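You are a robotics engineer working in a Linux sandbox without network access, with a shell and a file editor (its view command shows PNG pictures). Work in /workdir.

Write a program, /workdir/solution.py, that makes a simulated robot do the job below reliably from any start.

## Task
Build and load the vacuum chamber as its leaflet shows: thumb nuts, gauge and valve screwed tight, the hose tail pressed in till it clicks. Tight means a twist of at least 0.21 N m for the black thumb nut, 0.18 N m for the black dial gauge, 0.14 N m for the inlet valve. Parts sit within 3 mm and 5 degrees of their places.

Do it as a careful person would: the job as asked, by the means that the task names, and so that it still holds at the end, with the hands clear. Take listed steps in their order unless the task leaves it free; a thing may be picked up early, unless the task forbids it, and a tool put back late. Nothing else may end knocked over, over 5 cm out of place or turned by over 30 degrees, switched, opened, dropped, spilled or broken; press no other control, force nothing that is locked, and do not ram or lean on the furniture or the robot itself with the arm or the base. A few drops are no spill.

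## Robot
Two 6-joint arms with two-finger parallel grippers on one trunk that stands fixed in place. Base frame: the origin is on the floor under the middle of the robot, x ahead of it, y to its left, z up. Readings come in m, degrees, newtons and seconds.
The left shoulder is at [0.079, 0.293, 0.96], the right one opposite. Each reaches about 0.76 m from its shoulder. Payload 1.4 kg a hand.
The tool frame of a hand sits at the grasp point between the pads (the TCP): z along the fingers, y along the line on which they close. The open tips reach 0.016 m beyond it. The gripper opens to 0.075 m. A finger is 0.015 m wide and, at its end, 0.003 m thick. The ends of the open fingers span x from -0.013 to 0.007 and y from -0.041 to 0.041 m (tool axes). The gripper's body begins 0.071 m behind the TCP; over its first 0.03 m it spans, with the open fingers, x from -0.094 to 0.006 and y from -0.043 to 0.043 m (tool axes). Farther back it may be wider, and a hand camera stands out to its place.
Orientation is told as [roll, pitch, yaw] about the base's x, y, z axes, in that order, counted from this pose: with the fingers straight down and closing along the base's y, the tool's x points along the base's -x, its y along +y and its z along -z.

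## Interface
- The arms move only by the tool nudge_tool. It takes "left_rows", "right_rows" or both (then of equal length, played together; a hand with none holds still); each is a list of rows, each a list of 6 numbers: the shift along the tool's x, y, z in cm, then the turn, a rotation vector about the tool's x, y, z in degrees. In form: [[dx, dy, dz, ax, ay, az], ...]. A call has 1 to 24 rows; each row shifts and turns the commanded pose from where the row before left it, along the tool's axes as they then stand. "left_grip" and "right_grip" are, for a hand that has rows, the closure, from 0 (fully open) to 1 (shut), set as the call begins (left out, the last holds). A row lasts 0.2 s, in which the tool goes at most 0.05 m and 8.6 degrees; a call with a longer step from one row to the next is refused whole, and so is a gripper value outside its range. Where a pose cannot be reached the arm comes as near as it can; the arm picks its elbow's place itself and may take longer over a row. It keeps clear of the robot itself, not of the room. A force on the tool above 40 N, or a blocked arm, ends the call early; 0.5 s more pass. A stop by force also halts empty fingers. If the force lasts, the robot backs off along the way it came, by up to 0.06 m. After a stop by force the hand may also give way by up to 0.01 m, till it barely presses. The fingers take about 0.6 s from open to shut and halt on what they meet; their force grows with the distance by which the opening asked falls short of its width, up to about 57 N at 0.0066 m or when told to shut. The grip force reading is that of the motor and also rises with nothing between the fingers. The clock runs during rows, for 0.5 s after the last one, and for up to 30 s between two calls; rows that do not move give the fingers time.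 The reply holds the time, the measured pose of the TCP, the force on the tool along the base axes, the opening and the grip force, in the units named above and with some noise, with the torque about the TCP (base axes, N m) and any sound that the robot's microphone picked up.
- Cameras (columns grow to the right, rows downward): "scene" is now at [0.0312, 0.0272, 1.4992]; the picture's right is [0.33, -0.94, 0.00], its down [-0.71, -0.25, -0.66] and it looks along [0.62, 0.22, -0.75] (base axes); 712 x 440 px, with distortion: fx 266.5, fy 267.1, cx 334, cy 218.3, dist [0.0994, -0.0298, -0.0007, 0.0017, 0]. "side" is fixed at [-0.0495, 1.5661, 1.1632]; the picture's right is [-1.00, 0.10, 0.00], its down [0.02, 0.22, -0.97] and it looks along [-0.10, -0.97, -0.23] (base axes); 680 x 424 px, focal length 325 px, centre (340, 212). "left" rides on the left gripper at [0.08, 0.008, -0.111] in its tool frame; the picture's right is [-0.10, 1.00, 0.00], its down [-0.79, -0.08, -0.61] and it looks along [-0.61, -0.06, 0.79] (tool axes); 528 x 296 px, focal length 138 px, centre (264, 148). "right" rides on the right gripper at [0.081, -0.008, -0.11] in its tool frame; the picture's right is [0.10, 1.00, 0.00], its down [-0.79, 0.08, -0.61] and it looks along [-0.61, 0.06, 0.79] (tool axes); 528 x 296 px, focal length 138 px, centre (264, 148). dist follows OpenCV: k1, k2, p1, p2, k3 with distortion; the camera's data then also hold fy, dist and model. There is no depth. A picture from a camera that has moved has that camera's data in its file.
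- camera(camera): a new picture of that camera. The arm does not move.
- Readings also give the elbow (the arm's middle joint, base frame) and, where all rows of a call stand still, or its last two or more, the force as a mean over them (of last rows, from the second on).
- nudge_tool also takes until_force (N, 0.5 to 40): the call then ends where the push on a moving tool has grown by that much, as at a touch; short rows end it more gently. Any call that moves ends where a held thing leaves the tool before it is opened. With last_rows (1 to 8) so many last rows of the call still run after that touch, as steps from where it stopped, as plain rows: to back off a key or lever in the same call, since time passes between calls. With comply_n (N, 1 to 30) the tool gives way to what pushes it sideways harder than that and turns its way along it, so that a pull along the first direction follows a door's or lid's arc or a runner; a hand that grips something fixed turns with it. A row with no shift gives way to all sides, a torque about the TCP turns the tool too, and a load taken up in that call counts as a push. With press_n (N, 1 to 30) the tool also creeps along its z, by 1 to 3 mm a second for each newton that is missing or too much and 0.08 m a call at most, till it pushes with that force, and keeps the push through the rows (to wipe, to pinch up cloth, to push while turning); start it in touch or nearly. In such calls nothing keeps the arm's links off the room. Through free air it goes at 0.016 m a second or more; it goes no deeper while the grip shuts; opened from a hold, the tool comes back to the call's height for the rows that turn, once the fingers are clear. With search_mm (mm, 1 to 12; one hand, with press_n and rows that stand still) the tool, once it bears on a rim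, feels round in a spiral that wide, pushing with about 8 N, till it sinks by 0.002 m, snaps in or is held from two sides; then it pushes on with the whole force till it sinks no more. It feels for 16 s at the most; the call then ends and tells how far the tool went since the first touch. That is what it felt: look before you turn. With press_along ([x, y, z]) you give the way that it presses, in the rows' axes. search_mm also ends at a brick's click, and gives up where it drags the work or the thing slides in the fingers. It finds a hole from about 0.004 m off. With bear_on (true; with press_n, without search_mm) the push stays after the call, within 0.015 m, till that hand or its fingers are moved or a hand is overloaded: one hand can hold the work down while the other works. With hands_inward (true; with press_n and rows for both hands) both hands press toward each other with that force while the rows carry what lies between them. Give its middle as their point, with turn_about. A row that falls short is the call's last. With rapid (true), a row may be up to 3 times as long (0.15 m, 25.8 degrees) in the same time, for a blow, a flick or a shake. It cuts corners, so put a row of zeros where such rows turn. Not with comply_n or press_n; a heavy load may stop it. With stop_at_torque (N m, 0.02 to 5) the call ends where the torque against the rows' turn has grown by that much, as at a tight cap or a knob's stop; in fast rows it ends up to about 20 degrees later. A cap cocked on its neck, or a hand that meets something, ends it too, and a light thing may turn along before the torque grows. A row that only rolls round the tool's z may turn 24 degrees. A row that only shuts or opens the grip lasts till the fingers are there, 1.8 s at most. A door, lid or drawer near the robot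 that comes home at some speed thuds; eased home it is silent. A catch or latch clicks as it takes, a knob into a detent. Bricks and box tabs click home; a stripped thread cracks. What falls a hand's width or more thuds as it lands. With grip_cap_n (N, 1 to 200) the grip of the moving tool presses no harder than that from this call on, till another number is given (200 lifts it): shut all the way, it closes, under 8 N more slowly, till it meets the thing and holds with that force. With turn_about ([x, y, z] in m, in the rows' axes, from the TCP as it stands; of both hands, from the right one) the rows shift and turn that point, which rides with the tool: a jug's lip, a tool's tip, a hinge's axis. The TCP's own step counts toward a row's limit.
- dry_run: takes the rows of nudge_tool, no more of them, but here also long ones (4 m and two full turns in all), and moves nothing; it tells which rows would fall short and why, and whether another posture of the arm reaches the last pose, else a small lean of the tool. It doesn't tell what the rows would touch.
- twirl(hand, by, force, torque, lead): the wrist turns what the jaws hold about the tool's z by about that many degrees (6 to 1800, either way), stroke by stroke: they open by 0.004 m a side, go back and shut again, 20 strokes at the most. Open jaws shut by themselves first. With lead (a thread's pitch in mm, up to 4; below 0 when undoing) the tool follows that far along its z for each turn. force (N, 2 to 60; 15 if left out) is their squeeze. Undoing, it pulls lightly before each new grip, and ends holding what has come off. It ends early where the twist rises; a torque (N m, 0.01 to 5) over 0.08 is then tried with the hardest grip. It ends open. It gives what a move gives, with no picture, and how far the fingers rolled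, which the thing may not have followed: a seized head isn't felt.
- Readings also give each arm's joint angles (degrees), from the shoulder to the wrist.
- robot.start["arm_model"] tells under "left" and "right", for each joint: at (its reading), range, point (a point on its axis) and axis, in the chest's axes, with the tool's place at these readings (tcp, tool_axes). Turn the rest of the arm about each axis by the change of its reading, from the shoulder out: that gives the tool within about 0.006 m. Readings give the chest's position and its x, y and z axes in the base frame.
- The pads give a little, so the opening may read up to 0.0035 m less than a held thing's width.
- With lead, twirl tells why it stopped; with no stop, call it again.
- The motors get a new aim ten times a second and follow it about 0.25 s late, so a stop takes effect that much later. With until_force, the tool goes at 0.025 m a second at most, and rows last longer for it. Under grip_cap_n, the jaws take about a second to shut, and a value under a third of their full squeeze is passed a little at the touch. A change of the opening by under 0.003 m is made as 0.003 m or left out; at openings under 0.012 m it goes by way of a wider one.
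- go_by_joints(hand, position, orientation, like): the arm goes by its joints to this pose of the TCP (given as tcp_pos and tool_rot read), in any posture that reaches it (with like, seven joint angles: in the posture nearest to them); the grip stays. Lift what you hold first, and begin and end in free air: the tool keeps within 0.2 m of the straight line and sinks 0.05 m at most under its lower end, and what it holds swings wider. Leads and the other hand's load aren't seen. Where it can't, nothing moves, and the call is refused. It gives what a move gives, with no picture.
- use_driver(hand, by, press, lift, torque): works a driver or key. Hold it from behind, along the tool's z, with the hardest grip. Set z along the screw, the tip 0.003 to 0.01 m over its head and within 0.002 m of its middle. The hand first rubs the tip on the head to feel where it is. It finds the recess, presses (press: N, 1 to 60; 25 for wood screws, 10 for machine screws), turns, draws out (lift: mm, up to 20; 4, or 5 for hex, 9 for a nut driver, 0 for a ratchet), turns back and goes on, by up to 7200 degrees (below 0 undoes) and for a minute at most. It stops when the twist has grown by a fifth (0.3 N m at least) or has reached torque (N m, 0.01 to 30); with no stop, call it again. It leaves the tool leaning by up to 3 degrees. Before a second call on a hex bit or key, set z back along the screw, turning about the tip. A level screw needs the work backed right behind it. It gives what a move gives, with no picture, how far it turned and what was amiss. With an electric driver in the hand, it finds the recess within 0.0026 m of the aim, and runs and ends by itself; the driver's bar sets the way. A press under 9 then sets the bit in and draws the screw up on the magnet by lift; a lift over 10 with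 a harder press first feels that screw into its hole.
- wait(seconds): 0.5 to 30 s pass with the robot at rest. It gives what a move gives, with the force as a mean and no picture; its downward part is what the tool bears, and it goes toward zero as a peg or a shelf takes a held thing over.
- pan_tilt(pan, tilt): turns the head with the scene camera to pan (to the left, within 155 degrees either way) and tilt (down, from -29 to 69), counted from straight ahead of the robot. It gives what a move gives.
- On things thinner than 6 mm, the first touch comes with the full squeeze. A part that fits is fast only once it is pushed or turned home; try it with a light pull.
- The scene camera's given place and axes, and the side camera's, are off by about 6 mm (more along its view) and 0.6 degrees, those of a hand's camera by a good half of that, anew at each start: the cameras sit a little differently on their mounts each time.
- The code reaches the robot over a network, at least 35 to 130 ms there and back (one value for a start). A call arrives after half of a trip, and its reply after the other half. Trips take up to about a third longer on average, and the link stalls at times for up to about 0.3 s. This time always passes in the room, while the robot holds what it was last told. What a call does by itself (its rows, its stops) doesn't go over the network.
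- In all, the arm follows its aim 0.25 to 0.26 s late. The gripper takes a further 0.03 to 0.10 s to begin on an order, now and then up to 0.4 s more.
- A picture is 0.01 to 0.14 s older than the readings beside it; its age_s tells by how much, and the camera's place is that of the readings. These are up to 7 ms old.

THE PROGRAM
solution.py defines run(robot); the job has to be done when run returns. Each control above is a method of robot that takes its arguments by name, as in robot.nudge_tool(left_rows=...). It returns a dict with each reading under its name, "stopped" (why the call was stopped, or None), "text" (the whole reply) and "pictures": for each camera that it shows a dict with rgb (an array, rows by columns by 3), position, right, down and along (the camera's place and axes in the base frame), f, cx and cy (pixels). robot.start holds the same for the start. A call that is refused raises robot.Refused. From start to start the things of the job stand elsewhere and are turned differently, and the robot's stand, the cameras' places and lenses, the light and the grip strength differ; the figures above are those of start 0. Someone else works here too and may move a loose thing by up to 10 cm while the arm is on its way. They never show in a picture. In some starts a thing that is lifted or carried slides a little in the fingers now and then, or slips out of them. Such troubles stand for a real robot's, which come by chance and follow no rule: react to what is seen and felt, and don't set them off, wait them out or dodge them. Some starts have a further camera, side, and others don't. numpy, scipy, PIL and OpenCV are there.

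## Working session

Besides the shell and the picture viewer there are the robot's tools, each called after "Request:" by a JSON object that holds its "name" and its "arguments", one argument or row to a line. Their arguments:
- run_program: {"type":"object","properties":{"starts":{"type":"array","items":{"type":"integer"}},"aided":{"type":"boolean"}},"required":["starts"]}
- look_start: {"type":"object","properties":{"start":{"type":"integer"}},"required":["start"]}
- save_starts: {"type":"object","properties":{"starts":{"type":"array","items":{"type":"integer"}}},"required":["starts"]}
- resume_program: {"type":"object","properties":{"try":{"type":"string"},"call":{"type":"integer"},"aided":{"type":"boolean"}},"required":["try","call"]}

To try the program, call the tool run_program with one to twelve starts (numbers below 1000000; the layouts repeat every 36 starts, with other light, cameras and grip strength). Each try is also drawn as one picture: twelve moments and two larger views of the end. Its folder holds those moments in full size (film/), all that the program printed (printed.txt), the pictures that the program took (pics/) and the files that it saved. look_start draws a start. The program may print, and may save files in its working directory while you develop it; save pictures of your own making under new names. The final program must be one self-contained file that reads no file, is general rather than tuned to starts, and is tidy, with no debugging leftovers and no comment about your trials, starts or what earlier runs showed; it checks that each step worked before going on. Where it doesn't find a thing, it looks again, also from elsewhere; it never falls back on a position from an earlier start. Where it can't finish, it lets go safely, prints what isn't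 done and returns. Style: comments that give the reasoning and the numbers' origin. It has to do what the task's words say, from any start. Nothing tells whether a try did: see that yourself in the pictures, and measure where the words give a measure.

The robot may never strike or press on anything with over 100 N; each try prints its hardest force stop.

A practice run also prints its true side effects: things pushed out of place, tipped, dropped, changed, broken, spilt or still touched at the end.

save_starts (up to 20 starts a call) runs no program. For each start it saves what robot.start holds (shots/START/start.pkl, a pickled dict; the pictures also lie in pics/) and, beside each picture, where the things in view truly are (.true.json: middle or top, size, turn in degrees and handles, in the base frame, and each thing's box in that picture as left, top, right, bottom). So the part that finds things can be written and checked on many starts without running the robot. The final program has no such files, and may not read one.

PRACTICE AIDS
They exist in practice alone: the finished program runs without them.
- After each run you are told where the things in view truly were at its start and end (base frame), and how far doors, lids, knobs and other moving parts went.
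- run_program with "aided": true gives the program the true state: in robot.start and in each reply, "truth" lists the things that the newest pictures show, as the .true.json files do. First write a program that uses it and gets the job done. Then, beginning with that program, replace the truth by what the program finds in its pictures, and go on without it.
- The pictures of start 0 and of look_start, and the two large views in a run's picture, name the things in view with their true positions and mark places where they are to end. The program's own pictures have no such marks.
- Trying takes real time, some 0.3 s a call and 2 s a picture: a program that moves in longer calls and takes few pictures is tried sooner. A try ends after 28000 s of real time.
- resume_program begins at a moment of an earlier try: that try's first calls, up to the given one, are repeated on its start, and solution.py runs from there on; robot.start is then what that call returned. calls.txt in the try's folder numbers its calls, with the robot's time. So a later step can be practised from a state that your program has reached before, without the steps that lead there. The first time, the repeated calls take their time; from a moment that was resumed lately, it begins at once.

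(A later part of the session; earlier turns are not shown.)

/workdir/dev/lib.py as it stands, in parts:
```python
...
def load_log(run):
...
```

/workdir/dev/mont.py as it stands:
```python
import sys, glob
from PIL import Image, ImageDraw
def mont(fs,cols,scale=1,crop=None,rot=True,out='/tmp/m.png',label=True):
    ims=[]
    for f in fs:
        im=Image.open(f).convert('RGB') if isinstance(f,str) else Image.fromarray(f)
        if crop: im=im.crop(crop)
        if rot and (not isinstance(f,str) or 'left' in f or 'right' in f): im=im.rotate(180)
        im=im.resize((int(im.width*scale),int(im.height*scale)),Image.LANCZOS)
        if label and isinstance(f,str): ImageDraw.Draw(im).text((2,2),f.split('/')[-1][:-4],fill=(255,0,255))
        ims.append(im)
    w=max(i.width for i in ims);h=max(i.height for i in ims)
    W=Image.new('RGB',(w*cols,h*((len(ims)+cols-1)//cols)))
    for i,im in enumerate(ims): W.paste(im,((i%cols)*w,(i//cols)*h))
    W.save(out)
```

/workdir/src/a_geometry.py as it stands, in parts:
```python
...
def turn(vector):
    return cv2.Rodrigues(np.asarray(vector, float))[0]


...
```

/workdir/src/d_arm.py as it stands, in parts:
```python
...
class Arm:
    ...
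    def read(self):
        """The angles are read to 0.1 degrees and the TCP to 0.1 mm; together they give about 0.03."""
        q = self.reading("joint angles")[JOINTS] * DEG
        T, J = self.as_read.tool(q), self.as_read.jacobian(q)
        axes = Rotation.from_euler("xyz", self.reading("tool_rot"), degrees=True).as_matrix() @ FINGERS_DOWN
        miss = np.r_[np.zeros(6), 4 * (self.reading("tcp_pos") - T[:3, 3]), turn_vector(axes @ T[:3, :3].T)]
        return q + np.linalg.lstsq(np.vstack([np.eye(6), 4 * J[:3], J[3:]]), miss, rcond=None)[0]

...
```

View /workdir/runs/032_start0/film.png

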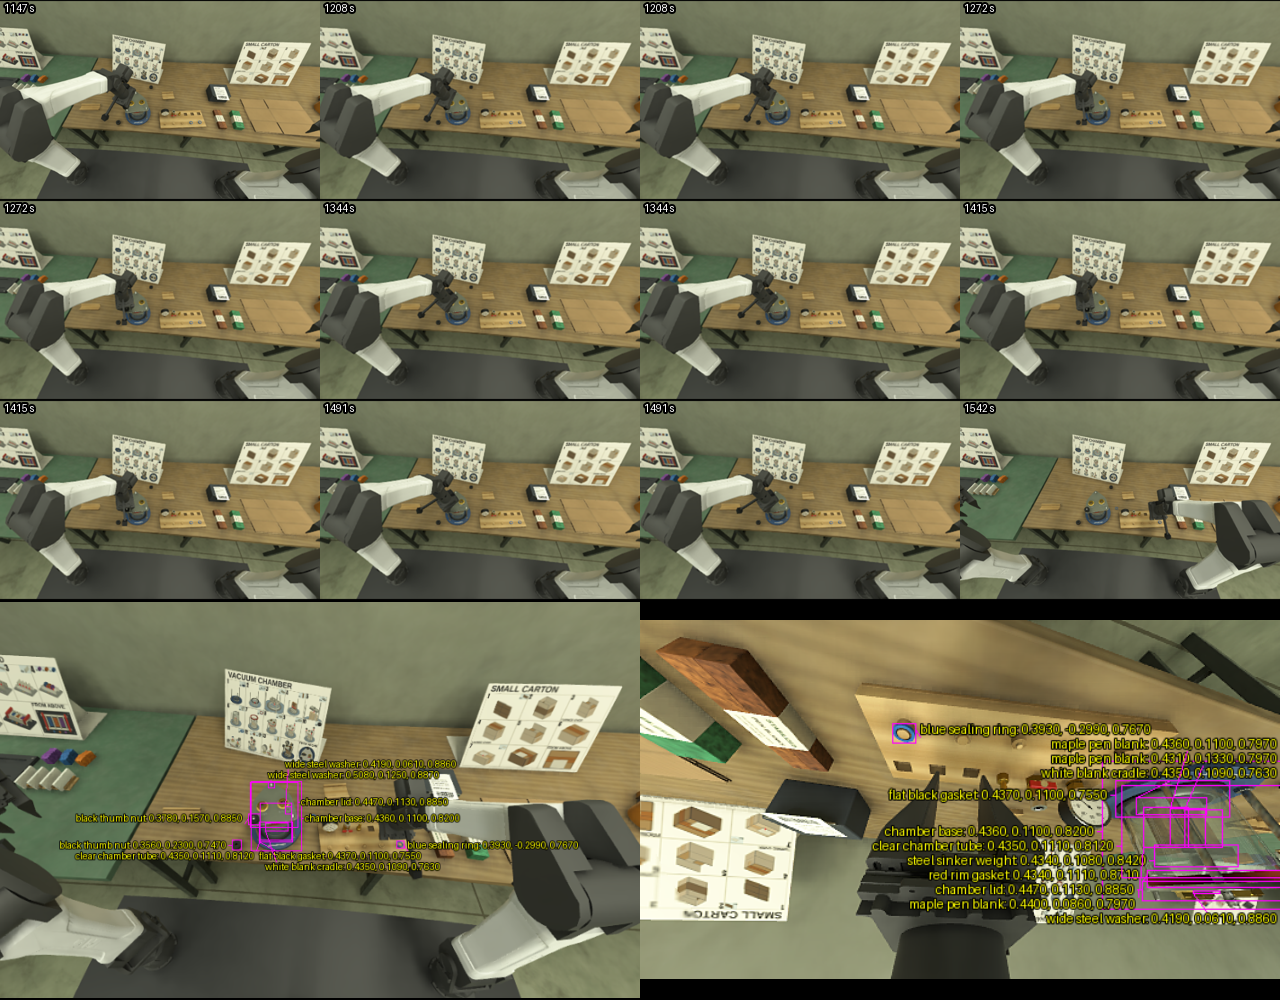

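```bash
cd /workdir
grep -l "left the tool" runs/*/notes.txt; grep -h -B3 "left the tool" runs/*/notes.txt | cut -c1-140 | grep -v FAILED; cat > /tmp/a.py <<'EOF'
exec(open('/workdir/dev/lib.py').read())
for run in (19,20,21,22,23,24,27,32):
    L=load_log(run)
    for i,x in enumerate(L):
        if 'left the tool' in x['reply'].get('text',''):
            s='left' if 'left_rows' in x['args'] else 'right'; print(run,x['n'],L[i-1]['state'][s+'_tcp_pos'],x['reply'][s+'_tcp_pos'],x['reply'][s+'_opening'],x['reply']['clock']-L[i-1]['state']['clock'],len(x['args'][s+'_rows']))
EOF
python /tmp/a.py; head -3 runs/020_start0/calls.txt; for r in 018 019 020 021 022 023; do echo $r $(head -1 runs/${r}_start0/notes.txt | cut -c1-60); done
```

```text
runs/019_start0/notes.txt
runs/023_start0/notes.txt
runs/025_start0/notes.txt
runs/027_start0/notes.txt
runs/028_start0/notes.txt
runs/032_start0/notes.txt
 338   sight sinker [ 0.53  2.61 -1.96] 0.46 0.88 0.93
 341   at grasp [-0.43  0.02  0.16] [ 1.02 -0.1  -0.58]
 342   opening 29.70 33.9
 343    ~ stopped in row 7 (left hand): the held thing left the tool; the commanded pose is now the measured one
--
    ~~~~~~~~~^^^^^^^^^^^^^^^^^^^^^^^^^^^^^^^^^^^^^^^^^^^^^^^^^^^^^^
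  File "solution.py", line 608, in send
    raise Failed(f"the {self.side} arm was stopped: {reply['stopped']}")
<run_path>.Failed: the left arm was stopped: stopped in row 7 (left hand): the held thing left the tool; the commanded pose is now the measu
--
 425   opening 12.70 17.0
 427   hold [0.38 0.24 0.2 ] [ 0.28  0.22 -0.  ] 0.98 0.68 12.70 [-0.18 -1.38  0.5  -0.16  0.15 -0.05]
 427 CHECKPOINT took red gasket wall 105 clock 715.00
 428    ~ stopped in row 7 (left hand): the held thing left the tool; the commanded pose is now the measured one
--
 609     under 1.38 at [ 1.22  0.17 -0.  ]
 610     under 1.86 at [-0.1  -0.03 -0.  ]
 611     under 2.23 at [ 0.15  0.27 -0.  ]
 612    ~ stopped in row 8 (left hand): the held thing left the tool; the commanded pose is now the measured one
--
    ~~~~~~~~~^^^^^^^^^^^^^^^^^^^^^^^^^^^^^^^^^^^^^^^^^^^^^^^^^^^^^^
  File "solution.py", line 644, in send
    raise Failed(f"the {self.side} arm was stopped: {reply['stopped'] or 'out of reach'}")
<run_path>.Failed: the left arm was stopped: stopped in row 8 (left hand): the held thing left the tool; the commanded pose is now the measu
--
 424   opening 12.70 16.8
 426     held [-0.1   0.    0.75] [ 0.39 -0.1  -0.04] 0.95 0.68 12.70
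 426 CHECKPOINT took red gasket wall 13 clock 713.00
 427    ~ stopped in row 7 (left hand): the held thing left the tool; the commanded pose is now the measured one
--
    ~~~~~~~~~^^^^^^^^^^^^^^^^^^^^^^^^^^^^^^^^^^^^^^^^^^^^^^^^^^
  File "solution.py", line 645, in send
    raise Failed(f"the {self.side} arm was stopped: {reply['stopped'] or 'out of reach'}")
<run_path>.Failed: the left arm was stopped: stopped in row 7 (left hand): the held thing left the tool; the commanded pose is now the measu
--
 712 pull [ 9.1  -5.84 19.33] [-0.79 -0.39 -1.3   0.7  -1.27 -1.14] 28.60 [ 0.   -0.02  0.  ] 1211.50
 714 push [-1.59  0.39 -1.32] [-0.23  3.03  1.15 -0.44  1.11  1.07] 28.60 [-0.01  0.02 -0.07] 1213.10
 715 back [-5.65  3.43 -4.29] [-0.41  0.56 -0.96 -0.92 -0.54  1.23] 41.60 [-0.18  0.01 -0.18] 1218.70
 718    ~ heard: thud | stopped in row 9 (left hand): the held thing left the tool; the commanded pose is now the measured one
--
    ~~~~~~~~~^^^^^^^^^^^^^^^^^^^^^^^^^^^^^^^^^^^^^^^^^^^^^^^^^^
  File "solution.py", line 645, in send
    raise Failed(f"the {self.side} arm was stopped: {reply['stopped'] or 'out of reach'}")
<run_path>.Failed: the left arm was stopped: stopped in row 9 (left hand): the held thing left the tool; the commanded pose is now the measu
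--
 842     held [-0.11 -0.04 -0.51] [0.01 1.49 0.  ] 1.00 0.43 19.20
 842       kept 0.85
 842 CHECKPOINT took ring wall 1017 clock 1524.20
 845    ~ heard: thud | stopped in row 18 (right hand): the held thing left the tool; the commanded pose is now the measured one
19 343 [0.398, 0.3072, 0.7555] [0.4021, 0.3071, 0.7896] 0.0071 2.0 9
23 428 [0.6505, 0.5252, 0.7695] [0.6424, 0.4452, 0.8317] 0.0 3.0 24
27 427 [0.6481, 0.5235, 0.766] [0.6438, 0.4504, 0.823] 0.0 3.0 24
32 845 [0.3852, -0.2415, 0.806] [0.4457, 0.0362, 0.9181] 0.0 4.7999999999999545 24
1 4.2 s nudge_tool
2 8.0 s nudge_tool
3 9.2 s pan_tilt
018 279 sunk [-2.93 -0.56 -8.48] [-0.52 0.67 0.1 ] [3.8 1.1 4
019 278 anchor right [2.2 2.66 3.16] [ 0.66 0.78 -0.33] 0
020 333 PLAN sinker left 1.12 12.00 [0. 0.]
021 371 PLAN tube left 0.80 30.00 [100. 150.]
022 371 PLAN tube left 0.80 30.00 [100. 150.]
023 371 PLAN tube left 0.80 30.00 [100. 150.]
```

```bash
cd /workdir && wc -l src/*.py dev/*.py && cat build.py
```

```text
   170 src/a_geometry.py
   164 src/b_shapes.py
   209 src/c_vision.py
   335 src/d_arm.py
   156 src/e_calibration.py
   131 src/f_parts.py
   144 src/g_finding.py
   144 src/h_planning.py
   164 src/i_cell.py
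    97 src/j_grips.py
   324 src/k_handling.py
    47 src/l_screwing.py
    58 dev/ba.py
    32 dev/base0.py
    68 dev/base1.py
    23 dev/c1.py
    19 dev/c2.py
     7 dev/c3.py
    40 dev/c4.py
    16 dev/c5.py
    13 dev/c6.py
    10 dev/common.py
     9 dev/ed.py
    26 dev/fing.py
    25 dev/kin0.py
   132 dev/lib.py
    15 dev/mont.py
    40 dev/t1.py
    17 dev/t2.py
     4 dev/t3.py
    12 dev/t4.py
    49 dev/t5.py
    64 dev/t6.py
    45 dev/t7.py
    47 dev/tail.py
    14 dev/tri.py
   145 dev/vis.py
  3015 total
"""python build.py [final | dev] [extra.py] [--state file.pkl]"""
import sys, glob, re, base64, zlib
args=sys.argv[1:]; final='final' in args
text=''.join(open(f).read() for f in sorted(glob.glob('/workdir/src/*.py')))
if final:
    text=''.join(l for l in text.splitlines(True) if not l.rstrip().endswith('#dev'))
else:
    text+='\n'+open('/workdir/dev/tail.py').read()
    if '--state' in args:
        text+='\nSTATE=%r\n'%base64.b64encode(zlib.compress(open(args[args.index('--state')+1],'rb').read()))
    for a in args:
        if a.endswith('.py'): text+='\n'+open(a).read()
compile(text,'solution.py','exec'); open('/workdir/solution.py','w').write(text); print(len(text.splitlines()),'lines')
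```

```bash
cd /workdir && cat src/a_geometry.py src/d_arm.py
```

```text
import copy
import itertools

import cv2
import numpy as np
from scipy.spatial import ConvexHull, cKDTree
from scipy.spatial.distance import cdist
from scipy.spatial.transform import Rotation

MM = 1e-3
DEG = np.pi / 180
EX, EY, EZ = np.eye(3)
FINGERS_DOWN = np.diag([-1.0, 1.0, -1.0])  # tool axes at roll = pitch = yaw = 0


class Failed(Exception):
    """A step, or one attempt at it, did not work out."""


# ---------------------------------------------------------------------------
# Poses: 4 x 4 matrices, in metres and radians; most helpers also take stacks.
# ---------------------------------------------------------------------------

def pose(rotation=None, at=(0, 0, 0)):
    T = np.eye(4)
    if rotation is not None:
        T[:3, :3] = rotation
    T[:3, 3] = at
    return T


def inverse(T):
    out = np.zeros_like(T)
    out[..., :3, :3] = np.swapaxes(T[..., :3, :3], -1, -2)
    out[..., :3, 3] = -np.einsum("...ji,...j->...i", T[..., :3, :3], T[..., :3, 3])
    out[..., 3, 3] = 1
    return out


def apply(T, points):
    return np.asarray(points, float) @ T[:3, :3].T + T[:3, 3]


def turn(vector):
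    return cv2.Rodrigues(np.asarray(vector, float))[0]


def turn_vector(rotation):
    return Rotation.from_matrix(rotation[..., :3, :3]).as_rotvec()


def flat(x=0.0, y=0.0, z=0.0, yaw=0.0):
    return pose(turn(yaw * EZ), (x, y, z))


def nudged(x):
    """The pose for a small shift x[:3] and turn x[3:]."""
    return pose(turn(x[3:]), x[:3])


def shifted(T, by):
    return pose(T[:3, :3], T[:3, 3] + by)


def yaw_of(T):
    return np.arctan2(T[1, 0] - T[0, 1], T[0, 0] + T[1, 1])


def tilt_of(T):
    return np.arccos(np.clip(T[2, 2], -1, 1))


def wrapped(angle, period=2 * np.pi):
    return (angle + period / 2) % period - period / 2


def norm(v):
    return np.sqrt(np.sum(np.square(v), axis=-1))


def unit(v):
    return v / (norm(v)[..., None] + 1e-12)


def hand_axes(heading, lean=0.0, roll=0.0):
    """Fingers down, rolled about themselves, then leaned out toward `heading`."""
    return turn(heading * EZ) @ turn(-lean * EY) @ turn(roll * EZ) @ FINGERS_DOWN


# ---------------------------------------------------------------------------
# Kinematics. The lengths are those of robot.start["arm_model"], turned to the
# posture with the upper arm upright, the forearm level and the fingers down.
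# ---------------------------------------------------------------------------

JOINTS = [0, 1, 3, 4, 5, 6]  # the third of the seven angles read is a dummy
SQUARE = np.array([0, 0, 90, 90, 90, 0]) * DEG
LOWEST = np.array([-148, -88, 2, -88, 2, -118]) * DEG
HIGHEST = np.array([173, 118, 175, 88, 178, 118]) * DEG
SHOULDER = np.array([0.020, 0, 0])
UPPER_ARM = np.array([0, 0, 0.264])
FOREARM = np.array([0.245, 0, 0.060])
WRIST_DROP = np.array([0, 0, -0.074])
WRIST_TO_TCP = np.array([0.044, 0, 0.1663])  # tool axes


def about(axis, angle):
    """Stack of rotations about base axis 0, 1 or 2."""
    R = np.zeros(np.shape(angle) + (3, 3))
    i, j = (axis + 1) % 3, (axis + 2) % 3
    R[..., axis, axis] = 1
    R[..., i, i] = R[..., j, j] = np.cos(angle)
    R[..., j, i] = np.sin(angle)
    R[..., i, j] = -R[..., j, i]
    return R


class Chain:
    def __init__(self, side):
        self.sign = 1 if side == "left" else -1
        self.root = np.array([0.06, 0.3 * self.sign, 0.96])

    def frames(self, q):
        """Tool pose, and a point on each joint's axis with its direction."""
        d, s = np.moveaxis(np.asarray(q) - SQUARE, -1, 0), self.sign
        r1 = about(2, -s * d[0])
        r2, r3, r4 = (r1 @ about(1, d[1:k].sum(0)) for k in (2, 3, 4))
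        r5 = r4 @ about(0, s * d[4])
        tool = r5 @ about(2, s * d[5]) @ FINGERS_DOWN
        shoulder = self.root + r1 @ SHOULDER
        elbow = shoulder + r2 @ UPPER_ARM
        knuckle = elbow + r3 @ FOREARM
        wrist = knuckle + r4 @ WRIST_DROP
        T = np.zeros(d.shape[1:] + (4, 4))
        T[..., :3, :3], T[..., :3, 3], T[..., 3, 3] = tool, wrist + tool @ WRIST_TO_TCP, 1
        points = np.stack([self.root + 0 * wrist, shoulder, elbow, knuckle, wrist, wrist], -2)
        axes = np.stack([-s * r1[..., 2], r1[..., 1], r1[..., 1], r1[..., 1],
                         s * r4[..., 0], s * r5[..., 2]], -2)
        return T, points, axes

    def tool(self, q):
        return self.frames(q)[0]

    def jacobian(self, q, point=(0, 0, 0)):
        """Shift of a point (tool axes) and turn of the tool, per joint angle."""
        T, points, axes = self.frames(q)
        return np.vstack([np.cross(axes, apply(T, point) - points).T, axes.T])

    def solve(self, T):
        """Elbow-up joint angles for tool poses; NaN where the arm is too short."""
        s = self.sign
        wrist = T[..., :3, 3] - T[..., :3, :3] @ WRIST_TO_TCP - self.root
        heading = np.arctan2(wrist[..., 1], wrist[..., 0])
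        M = about(2, -heading) @ T[..., :3, :3] @ FINGERS_DOWN
        pitch = np.arctan2(M[..., 0, 2], M[..., 2, 2])
        out = norm(wrist[..., :2]) - SHOULDER[0] - WRIST_DROP[2] * np.sin(pitch)
        up = wrist[..., 2] - WRIST_DROP[2] * np.cos(pitch)
        a, b, c = UPPER_ARM[2], norm(FOREARM), np.hypot(out, up)
        with np.errstate(invalid="ignore"):
            q2 = np.arctan2(out, up) - np.arccos((a * a + c * c - b * b) / (2 * a * c))
            q3 = np.arccos((c * c - a * a - b * b) / (2 * a * b)) - np.arctan2(FOREARM[0], FOREARM[2])
        return SQUARE + np.stack([-s * heading, q2, q3, pitch - q2 - q3,
                                  -s * np.arcsin(np.clip(M[..., 1, 2], -1, 1)),
                                  s * np.arctan2(M[..., 1, 0], M[..., 1, 1])], -1)

    def wrist_load(self, q):
        """Torque of the hand's weight (about 1.1 kg) on the three wrist joints."""
        T, points, axes = self.frames(q)
        middle = T[..., :3, 3] + T[..., :3, :3] @ np.array([-0.028, 0, -0.125])
        torque = np.sum(axes * np.cross(middle[..., None, :] - points, -11 * EZ), -1)
        return torque * np.array([0, 0, 0, 1, 1, 1])


# ---------------------------------------------------------------------------
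# One arm: its true pose, and moves that allow for its soft, sticky joints.
# A joint is a spring with dry friction: it trails its aim by a fixed angle while
# it slides and stands still inside that band. So the rows are worked out in joint
# space, with the aim led by that angle, and end with the aim in the band's middle.
# ---------------------------------------------------------------------------

TRAIL = np.array([0.55, 1.45, 1.05, 1.25, 1.0, 0.8]) * DEG  # aim minus reading, sliding
DRAG = np.array([0.2, 0.2, 0.2, 1.0, 1.0, 1.0])  # viscous lag, in rows
STIFFNESS = np.array([80.0, 80, 80, 10, 10, 10])  # N m / rad
FLEX = np.array([0, 0, 0, 0.35, 0.6, 0.6]) * DEG  # bend past the encoder, per N m
WEIGHTS = {"tube": 2.1, "lid": 3.5, "sinker": 1.2, "gauge": 1.0, "valve": 0.8}  # N, felt at the wrist
FULL_OPENING = 75 * MM
ROW_SHIFT, ROW_TURN, CALL_ROWS = 0.049, 8.4 * DEG, 24  # just inside the limits of nudge_tool


class Link:
    """The robot's calls, keeping the newest readings."""

    def __init__(self, robot):
        self.robot, self.readings = robot, dict(robot.start)

    def call(self, name, **arguments):
        try:
            reply = getattr(self.robot, name)(**arguments)
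        except self.robot.Refused as refusal:
            raise Failed(f"{name} was refused: {refusal}") from None
        self.readings.update(reply)
        return reply


class Arm:
    def __init__(self, link, side):
        self.link, self.side, self.chain, self.as_read = link, side, Chain(side), Chain(side)
        self.offsets = np.zeros(6)  # true minus read joint angles; see Calibration
        self.aim = self.read()
        self.mount = inverse(self.chain.tool(self.aim)) @ View(link.readings["pictures"][side]).T
        self.friction = np.column_stack([np.zeros(6), TRAIL])  # per joint: middle and half width of its band
        self.doubt = np.tile(np.diag([0.4 * DEG, 0.15 * DEG]) ** 2, (6, 1, 1))
        self.kick = np.full((6, 2), 1.3) * TRAIL[:, None]  # pulse that just frees a joint, each way
        self.closure, self.held, self.grasp = 0.0, None, None
        self.corrections = {}  # by kind of anchor: the last one that its camera needed
        self.in_hand = self.as_taken = np.eye(4)  # the held part in the tool's axes: now, and when gripped

    def reading(self, name):
        return np.array(self.link.readings[f"{self.side}_{name}"])

    def read(self):
        """The angles are read to 0.1 degrees and the TCP to 0.1 mm; together they give about 0.03."""
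        q = self.reading("joint angles")[JOINTS] * DEG
        T, J = self.as_read.tool(q), self.as_read.jacobian(q)
        axes = Rotation.from_euler("xyz", self.reading("tool_rot"), degrees=True).as_matrix() @ FINGERS_DOWN
        miss = np.r_[np.zeros(6), 4 * (self.reading("tcp_pos") - T[:3, 3]), turn_vector(axes @ T[:3, :3].T)]
        return q + np.linalg.lstsq(np.vstack([np.eye(6), 4 * J[:3], J[3:]]), miss, rcond=None)[0]

    def error(self, q):
        return self.offsets + FLEX * self.chain.wrist_load(q)

    @property
    def q(self):
        read = self.read()
        return read + self.error(read)

    @property
    def tool(self):
        return self.chain.tool(self.q)

    @property
    def opening(self):
        return float(self.reading("opening"))

    def room(self, q):
        """The least angle between true joint angles and the ends of their ranges; -1 if unreachable."""
        read = q - self.offsets
        room = np.minimum(read - LOWEST, HIGHEST - read)
        room[..., 2] -= 20 * DEG  # the elbow is straight at 14 degrees, and of no use near there
        return np.nan_to_num(room.min(-1), nan=-1.0)

    def send(self, aims, **options):
        """Play joint aims as rows, split where a step is too long."""
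        aims = np.clip(np.vstack([self.aim, aims]), LOWEST + 0.2 * DEG, HIGHEST - 0.2 * DEG)
        aims[0], aims[:, 2] = self.aim, np.maximum(aims[:, 2], 17 * DEG)
        while True:
            poses = self.chain.tool(aims)
            steps = inverse(poses[:-1]) @ poses[1:]
            counts = np.ceil(np.maximum(norm(steps[:, :3, 3]) / ROW_SHIFT, norm(turn_vector(steps)) / ROW_TURN))
            if counts.max() <= 1:
                break
            aims = np.vstack([aims[0]] + [np.linspace(a, b, max(int(n), 1) + 1)[1:]
                                          for a, b, n in zip(aims, aims[1:], counts)])
        rows = np.column_stack([steps[:, :3, 3] * 100, turn_vector(steps) / DEG]).tolist()
        for first in range(0, len(rows), CALL_ROWS):
            reply = self.link.call("nudge_tool", **{f"{self.side}_rows": rows[first:first + CALL_ROWS],
                                                    f"{self.side}_grip": self.closure}, **options)
            if reply["stopped"] or "out of reach" in reply["text"]:
                self.aim = self.read()  # after a stop the robot aims at where the arm stands
                if not reply["stopped"]:
                    self.link.call("go_by_joints", hand=self.side, position=self.reading("tcp_pos").tolist(),
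                                   orientation=self.reading("tool_rot").tolist(),
                                   like=self.reading("joint angles").tolist())
                raise Failed(f"the {self.side} arm was stopped: {reply['stopped'] or 'out of reach'}")
        self.aim = aims[-1]

    def bearing(self, q):
        """How far the joints give under the weight of what the hand holds."""
        if not self.held:
            return np.zeros(6)
        middle = apply(self.in_hand, self.held.corners.mean(0))
        return self.chain.jacobian(q, middle)[2] * WEIGHTS.get(self.held.kind, 0) / STIFFNESS

    def neutral(self, read):
        """The aim that lies in the middle of the joints' bands at these readings."""
        return read + self.friction[:, 0] + self.bearing(read)

    def follow(self, path, push=None, at=(0, 0, 0), hold=2, wait=0, learn=True, **options):
        """Run along true joint angles, one a row.

        `push` is a wrench (tool on work, at a point of the tool) to build up on the way and keep,
        or several, spread evenly over the rows. `wait` rows come first, for the fingers.
        """
        start = self.read()
        path = np.vstack([start, path - self.error(np.asarray(path))])
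        still = np.abs(path - start).max(0) < 0.1 * DEG
        path[:, still] = start[still]
        steps = np.diff(path, axis=0)
        speed = np.vstack([0 * start, (steps[:-1] + steps[1:]) / 2, 0 * start])
        way = np.zeros_like(path)
        for k in range(len(steps)):
            moving = np.clip(steps[k] / (0.03 * DEG), -1, 1)
            way[k + 1] = np.where(np.abs(moving) < 1, np.clip(way[k] + moving, -1, 1), moving)
        way[0] = way[1]
        aims = np.array([self.neutral(q) for q in path]) + self.friction[:, 1] * way + DRAG * speed
        aims = np.vstack([aims] + [aims[-1]] * hold)
        if push is not None:
            knots = np.array(push if np.ndim(push) == 2 else (np.zeros(6), push))
            rows = np.linspace(0, len(knots) - 1, len(aims))
            wrenches = np.column_stack([np.interp(rows, range(len(knots)), part) for part in knots.T])
            reads = [*path, *[path[-1]] * hold]
            aims = aims + [w @ self.chain.jacobian(q, at) / STIFFNESS for q, w in zip(reads, wrenches)]
        else:
            aims = np.vstack([aims, self.neutral(path[-1])])
        self.send(np.vstack([*[self.aim] * wait, aims]), **options)
        if push is not None or not learn:
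            return
        end = self.read()
        slid = (np.sum(steps[-4:] * way[-1], 0) > 0.2 * DEG) & (np.abs(end - start) > 0.15 * DEG)
        self.learn(path[-1] - end, way[-1], slid & (np.abs(way[-1]) == 1))

    def learn(self, short, way, slid):
        """Kalman update of each joint's band from how far it fell short; the band drifts with posture."""
        self.doubt[:, 0, 0] += (0.1 * DEG) ** 2
        for j in np.flatnonzero(slid):
            h = np.array([1, way[j]])
            gain = self.doubt[j] @ h / (h @ self.doubt[j] @ h + (0.15 * DEG) ** 2)
            self.friction[j] += gain * np.clip(short[j], -2 * DEG, 2 * DEG)
            self.doubt[j] -= np.outer(gain, h @ self.doubt[j])

    def timed(self, path, pace):
        """Rows along a joint path with a soft start and stop; `pace` is metres per row."""
        poses = self.chain.tool(path)
        steps = inverse(poses[:-1]) @ poses[1:]
        length = np.r_[0, np.cumsum(np.maximum(norm(steps[:, :3, 3]), 0.3 * norm(turn_vector(steps))) + 1e-9)]
        count = int(length[-1] / pace) + 2
        speed = np.minimum(np.minimum(np.arange(count) + 1, count - np.arange(count)), 3.0)
        at = np.cumsum(speed) / speed.sum() * length[-1]
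        return np.column_stack([np.interp(at, length, joint) for joint in path.T])

    def line(self, goal, start=None, count=12):
        """Joint angles along the straight way of the tool to a pose."""
        start = self.tool if start is None else start
        share = np.linspace(0, 1, count)[:, None]
        poses = np.tile(np.eye(4), (count, 1, 1))
        poses[:, :3, 3] = start[:3, 3] + share * (goal[:3, 3] - start[:3, 3])
        poses[:, :3, :3] = start[:3, :3] @ Rotation.from_rotvec(share * turn_vector(inverse(start) @ goal)).as_matrix()
        return self.chain.solve(poses)

    def move(self, goal, pace=0.008, **options):
        path = self.line(goal)
        if np.isnan(path).any() or self.room(path[-1]) < -0.5 * DEG:
            raise Failed(f"out of the {self.side} arm's reach")
        self.follow(self.timed(path, pace), **options)

    def rise(self, by):
        """Straight up. Far out the shoulder sticks hardest, so the height is checked."""
        goal = shifted(self.tool, by * EZ)
        for _ in range(3):
            if goal[2, 3] - self.tool[2, 3] > min(5 * MM, by / 3):
                self.move(goal)

    def rest(self, rows=1):
        """Put the aim in the middle of the bands where the arm stands: it then presses on nothing."""
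        self.send([self.neutral(self.read())] * rows)

    def set_opening(self, opening):
        """The fingers go there as the next move begins."""
        self.closure = float(np.clip(1 - opening / FULL_OPENING, 0, 1))

    def grip(self, opening, rows=4, **options):
        self.set_opening(opening)
        self.send([self.aim] * rows, **options)

    def swung(self, q, point, height):
        """Joint angles with a point of the tool brought to a height by the shoulder alone."""
        q = q.copy()
        for _ in range(3):
            q[1] += (height - apply(self.chain.tool(q), point)[2]) / self.chain.jacobian(q, point)[2, 1]
        return q

    def sink(self, point, height, tries=4):
        """Lower a point of the tool by the shoulder alone: the other joints stay stuck, so the way is known.

        In free air, what it falls short by tells the shoulder's friction here and now. With that
        known, a last sink (tries = 0) presses with about 0.4 N for each millimetre it is kept from.
        """
        for _ in range(max(tries, 1)):
            start = self.q
            end = self.swung(start, point, height)
            if end[1] - start[1] < 0.12 * DEG:
                return
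            self.follow(self.timed(np.linspace(start, end, 5), 0.004), learn=False)
            if tries:
                self.friction[1, 0] += 0.85 * np.clip(end[1] - self.q[1], -DEG, DEG)
                note("      sank", (end[1] - start[1]) / DEG, (end[1] - self.q[1]) / DEG, self.friction[1] / DEG)  #dev

    def landing_miss(self, frame, goal):
        """Shift (x, y) and yaw from where sinking would bring a frame of the tool to `goal`."""
        landed = self.chain.tool(self.swung(self.q, frame[:3, 3], goal[2, 3])) @ frame
        return np.r_[goal[:2, 3] - landed[:2, 3], turn_vector(goal @ inverse(landed))[2]]

    def jog(self, frame, miss, lever, least, peck_to=None):
        """One small step of a frame of the tool by `miss`; yaw counts as much as it moves a point at `lever`.

        The big joints jump by millimetres when they break free. The wrist's joints, given
        one-row pulses, step by about 0.45 of what the pulse has over their breakaway.
        With `peck_to` the shoulder lifts the tool a little for the step and then lets it down toward that height.
        """
        before, size = self.read(), 3 if lever else 2
        J = self.chain.jacobian(self.q, frame[:3, 3])[[0, 1, 5]] * [[1], [1], [lever]]
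        joints = max(([3, 4, 5][:size], [3, 0, 5][:size], [2, 4, 5][:size]),
                     key=lambda some: abs(np.linalg.det(J[:size, some])) * (4 if some[:2] == [3, 4] else 1))
        want, pulse = np.zeros(6), np.zeros(6)
        want[joints] = np.linalg.solve(J[:size, joints], (miss * [1, 1, lever])[:size])
        joints = [j for j in joints if norm(J[:, j] * want[j]) > least]
        for j in joints:
            pulse[j] = np.sign(want[j]) * (self.kick[j, int(want[j] > 0)] + 2.0 * min(abs(want[j]), DEG))
        middle, after = self.neutral(before), np.clip(want, -0.5 * DEG, 0.5 * DEG)
        if peck_to:
            down = self.swung(self.q + want, frame[:3, 3], peck_to)[1] - self.q[1]
            shoulder = (self.friction[1, 1] * np.array([-1, -1, -1, 0, 1, 1, 1, 1, 0])
                        + np.r_[np.array([-0.5, -0.5, -0.4, 0]) * DEG, down * np.array([0.3, 0.7, 1, 1, 0.5])])
            self.send(middle + np.outer(shoulder, np.eye(6)[1]) + [0 * pulse, 0 * pulse, pulse, *[after] * 6])
        else:
            self.send([middle + pulse, middle + after])
        moved = self.read() - before
        for j in joints:
            short = min(abs(want[j]), DEG) - moved[j] * np.sign(want[j])
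            stuck = abs(moved[j]) < 0.06 * DEG
            self.kick[j, int(want[j] > 0)] += np.clip(0.8 * short + 0.1 * DEG * stuck, -0.4 * DEG, 0.4 * DEG)
        self.kick = np.clip(self.kick, 0.3 * TRAIL[:, None], 2.5 * TRAIL[:, None])

    def slide(self, point, by, force):
        """Shift a point of the tool a little, by the shoulder and the wrist, while it presses with `force`."""
        q, step, joints = self.q, np.zeros(6), [1, 3, 4]
        step[joints] = np.linalg.solve(self.chain.jacobian(q, point)[:3, joints], by)
        self.follow(np.linspace(q, q + step, 7)[1:], push=[np.r_[force, 0, 0, 0]] * 2, at=point, hold=1)

    def trim(self, frame, goal, within, lever=0.0, tries=6):
        """Bring the landing miss under `within`."""
        for _ in range(tries):
            miss = self.landing_miss(frame, goal)
            if norm(miss * [1, 1, lever]) < within:
                return
            self.jog(frame, miss, lever, within / 2)

    def hover(self, frame, goal, height):
        """The tool's pose from which sinking by `height` brings a frame of the tool to `goal`."""
        q = self.chain.solve(goal @ inverse(frame))
        if self.room(q) < -0.5 * DEG:
            raise Failed(f"out of the {self.side} arm's reach")
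        return self.chain.tool(self.swung(q, frame[:3, 3], goal[2, 3] + height))

    def look(self):
        view = View(self.link.call("camera", camera=self.side)["pictures"][self.side])
        view.arm, view.read, view.opening = self, self.read(), self.opening
        self.locate(view)
        for hull in hand_hulls(view.opening):
            view.cover(apply(inverse(self.mount), hull))
        return view

    def locate(self, view):
        view.tool = self.chain.tool(view.read + self.error(view.read))
        view.T = view.tool @ self.mount


# The finger in the tool's axes (mm), measured with both hands' cameras: at each z the
# x of its back edge and its thickness. Its front face is at x = 6, its pad is flat.
FINGER = np.array([(14.5, -9.8, 1.9), (8, -15.8, 3.1), (0, -21.6, 4.6), (-10, -28.1, 6.2),
                   (-25, -37.2, 12.4), (-45, -50.9, 20.8), (-71, -94, 24)])
FINGER_FRONT, FINGER_END = 6.0, 15.4
PAD_THICKNESS = 0.9  # the fingers look that much farther out than the opening reads
DARK = (-1, 0, 0)


def finger_outline(opening):
    wires, pad = [], opening / MM / 2 + PAD_THICKNESS
    for side in (1, -1):
        if pad > 10:
            wires.append(Wire([(x, side * pad, z) for z, x, _ in FINGER[:6]], (0, side, 0), DARK))
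        wires.append(Wire([(FINGER_FRONT, side * (pad + t), z) for z, _, t in FINGER[:6]], (0, -side, 0), DARK))
        wires.append(Wire([(FINGER_FRONT, side * (pad + y), FINGER_END) for y in (0.3, 1.5)], -EZ, DARK))
    return wires


def hand_hulls(opening):
    """Convex pieces of the hand that stand in its own camera's picture."""
    pad = opening / MM / 2 + PAD_THICKNESS
    hulls = [list(itertools.product((-94, 8), (-46, 46), (-71, -100))),
             list(itertools.product((-80, 20), (-36, 36), (-85, -135)))]
    for side, first in itertools.product((1, -1), range(len(FINGER) - 1)):
        hulls.append([(x, side * (pad + y), z + (z > 10)) for z, back, thick in FINGER[first:first + 2]
                      for x, y in ((back, 0), (FINGER_FRONT, 0), (FINGER_FRONT, thick))])
    return [np.array(hull, float) * MM for hull in hulls]


def hand_solids(opening, sign):
    """The hand as it hides things from other cameras, in the tool's axes."""
    sideways, pad = pose(turn(-90 * DEG * EX)), opening / MM / 2 + PAD_THICKNESS
    solids = [box((-95, 9), (-45, 45), (-100, -70)), Round(33, (-220, -100), at=(-44, 0)),
              box((68, 106), (8 * sign - 22, 8 * sign + 22), (-138, -100)), box((0, 70), (-10, 18), (-128, -112))]
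    for (z0, back0, _), (z1, back1, thick) in ((FINGER[0], FINGER[3]), (FINGER[3], FINGER[5]), (FINGER[5], FINGER[6])):
        corners = [(back0 - 1, -z0 - 1.5), (FINGER_FRONT + 1, -z0 - 1.5), (FINGER_FRONT + 1, -z1), (back1 - 1, -z1)]
        solids += [Prism(corners, y, frame=sideways) for y in ((pad, pad + thick), (-pad - thick, -pad))]
    return solids
```

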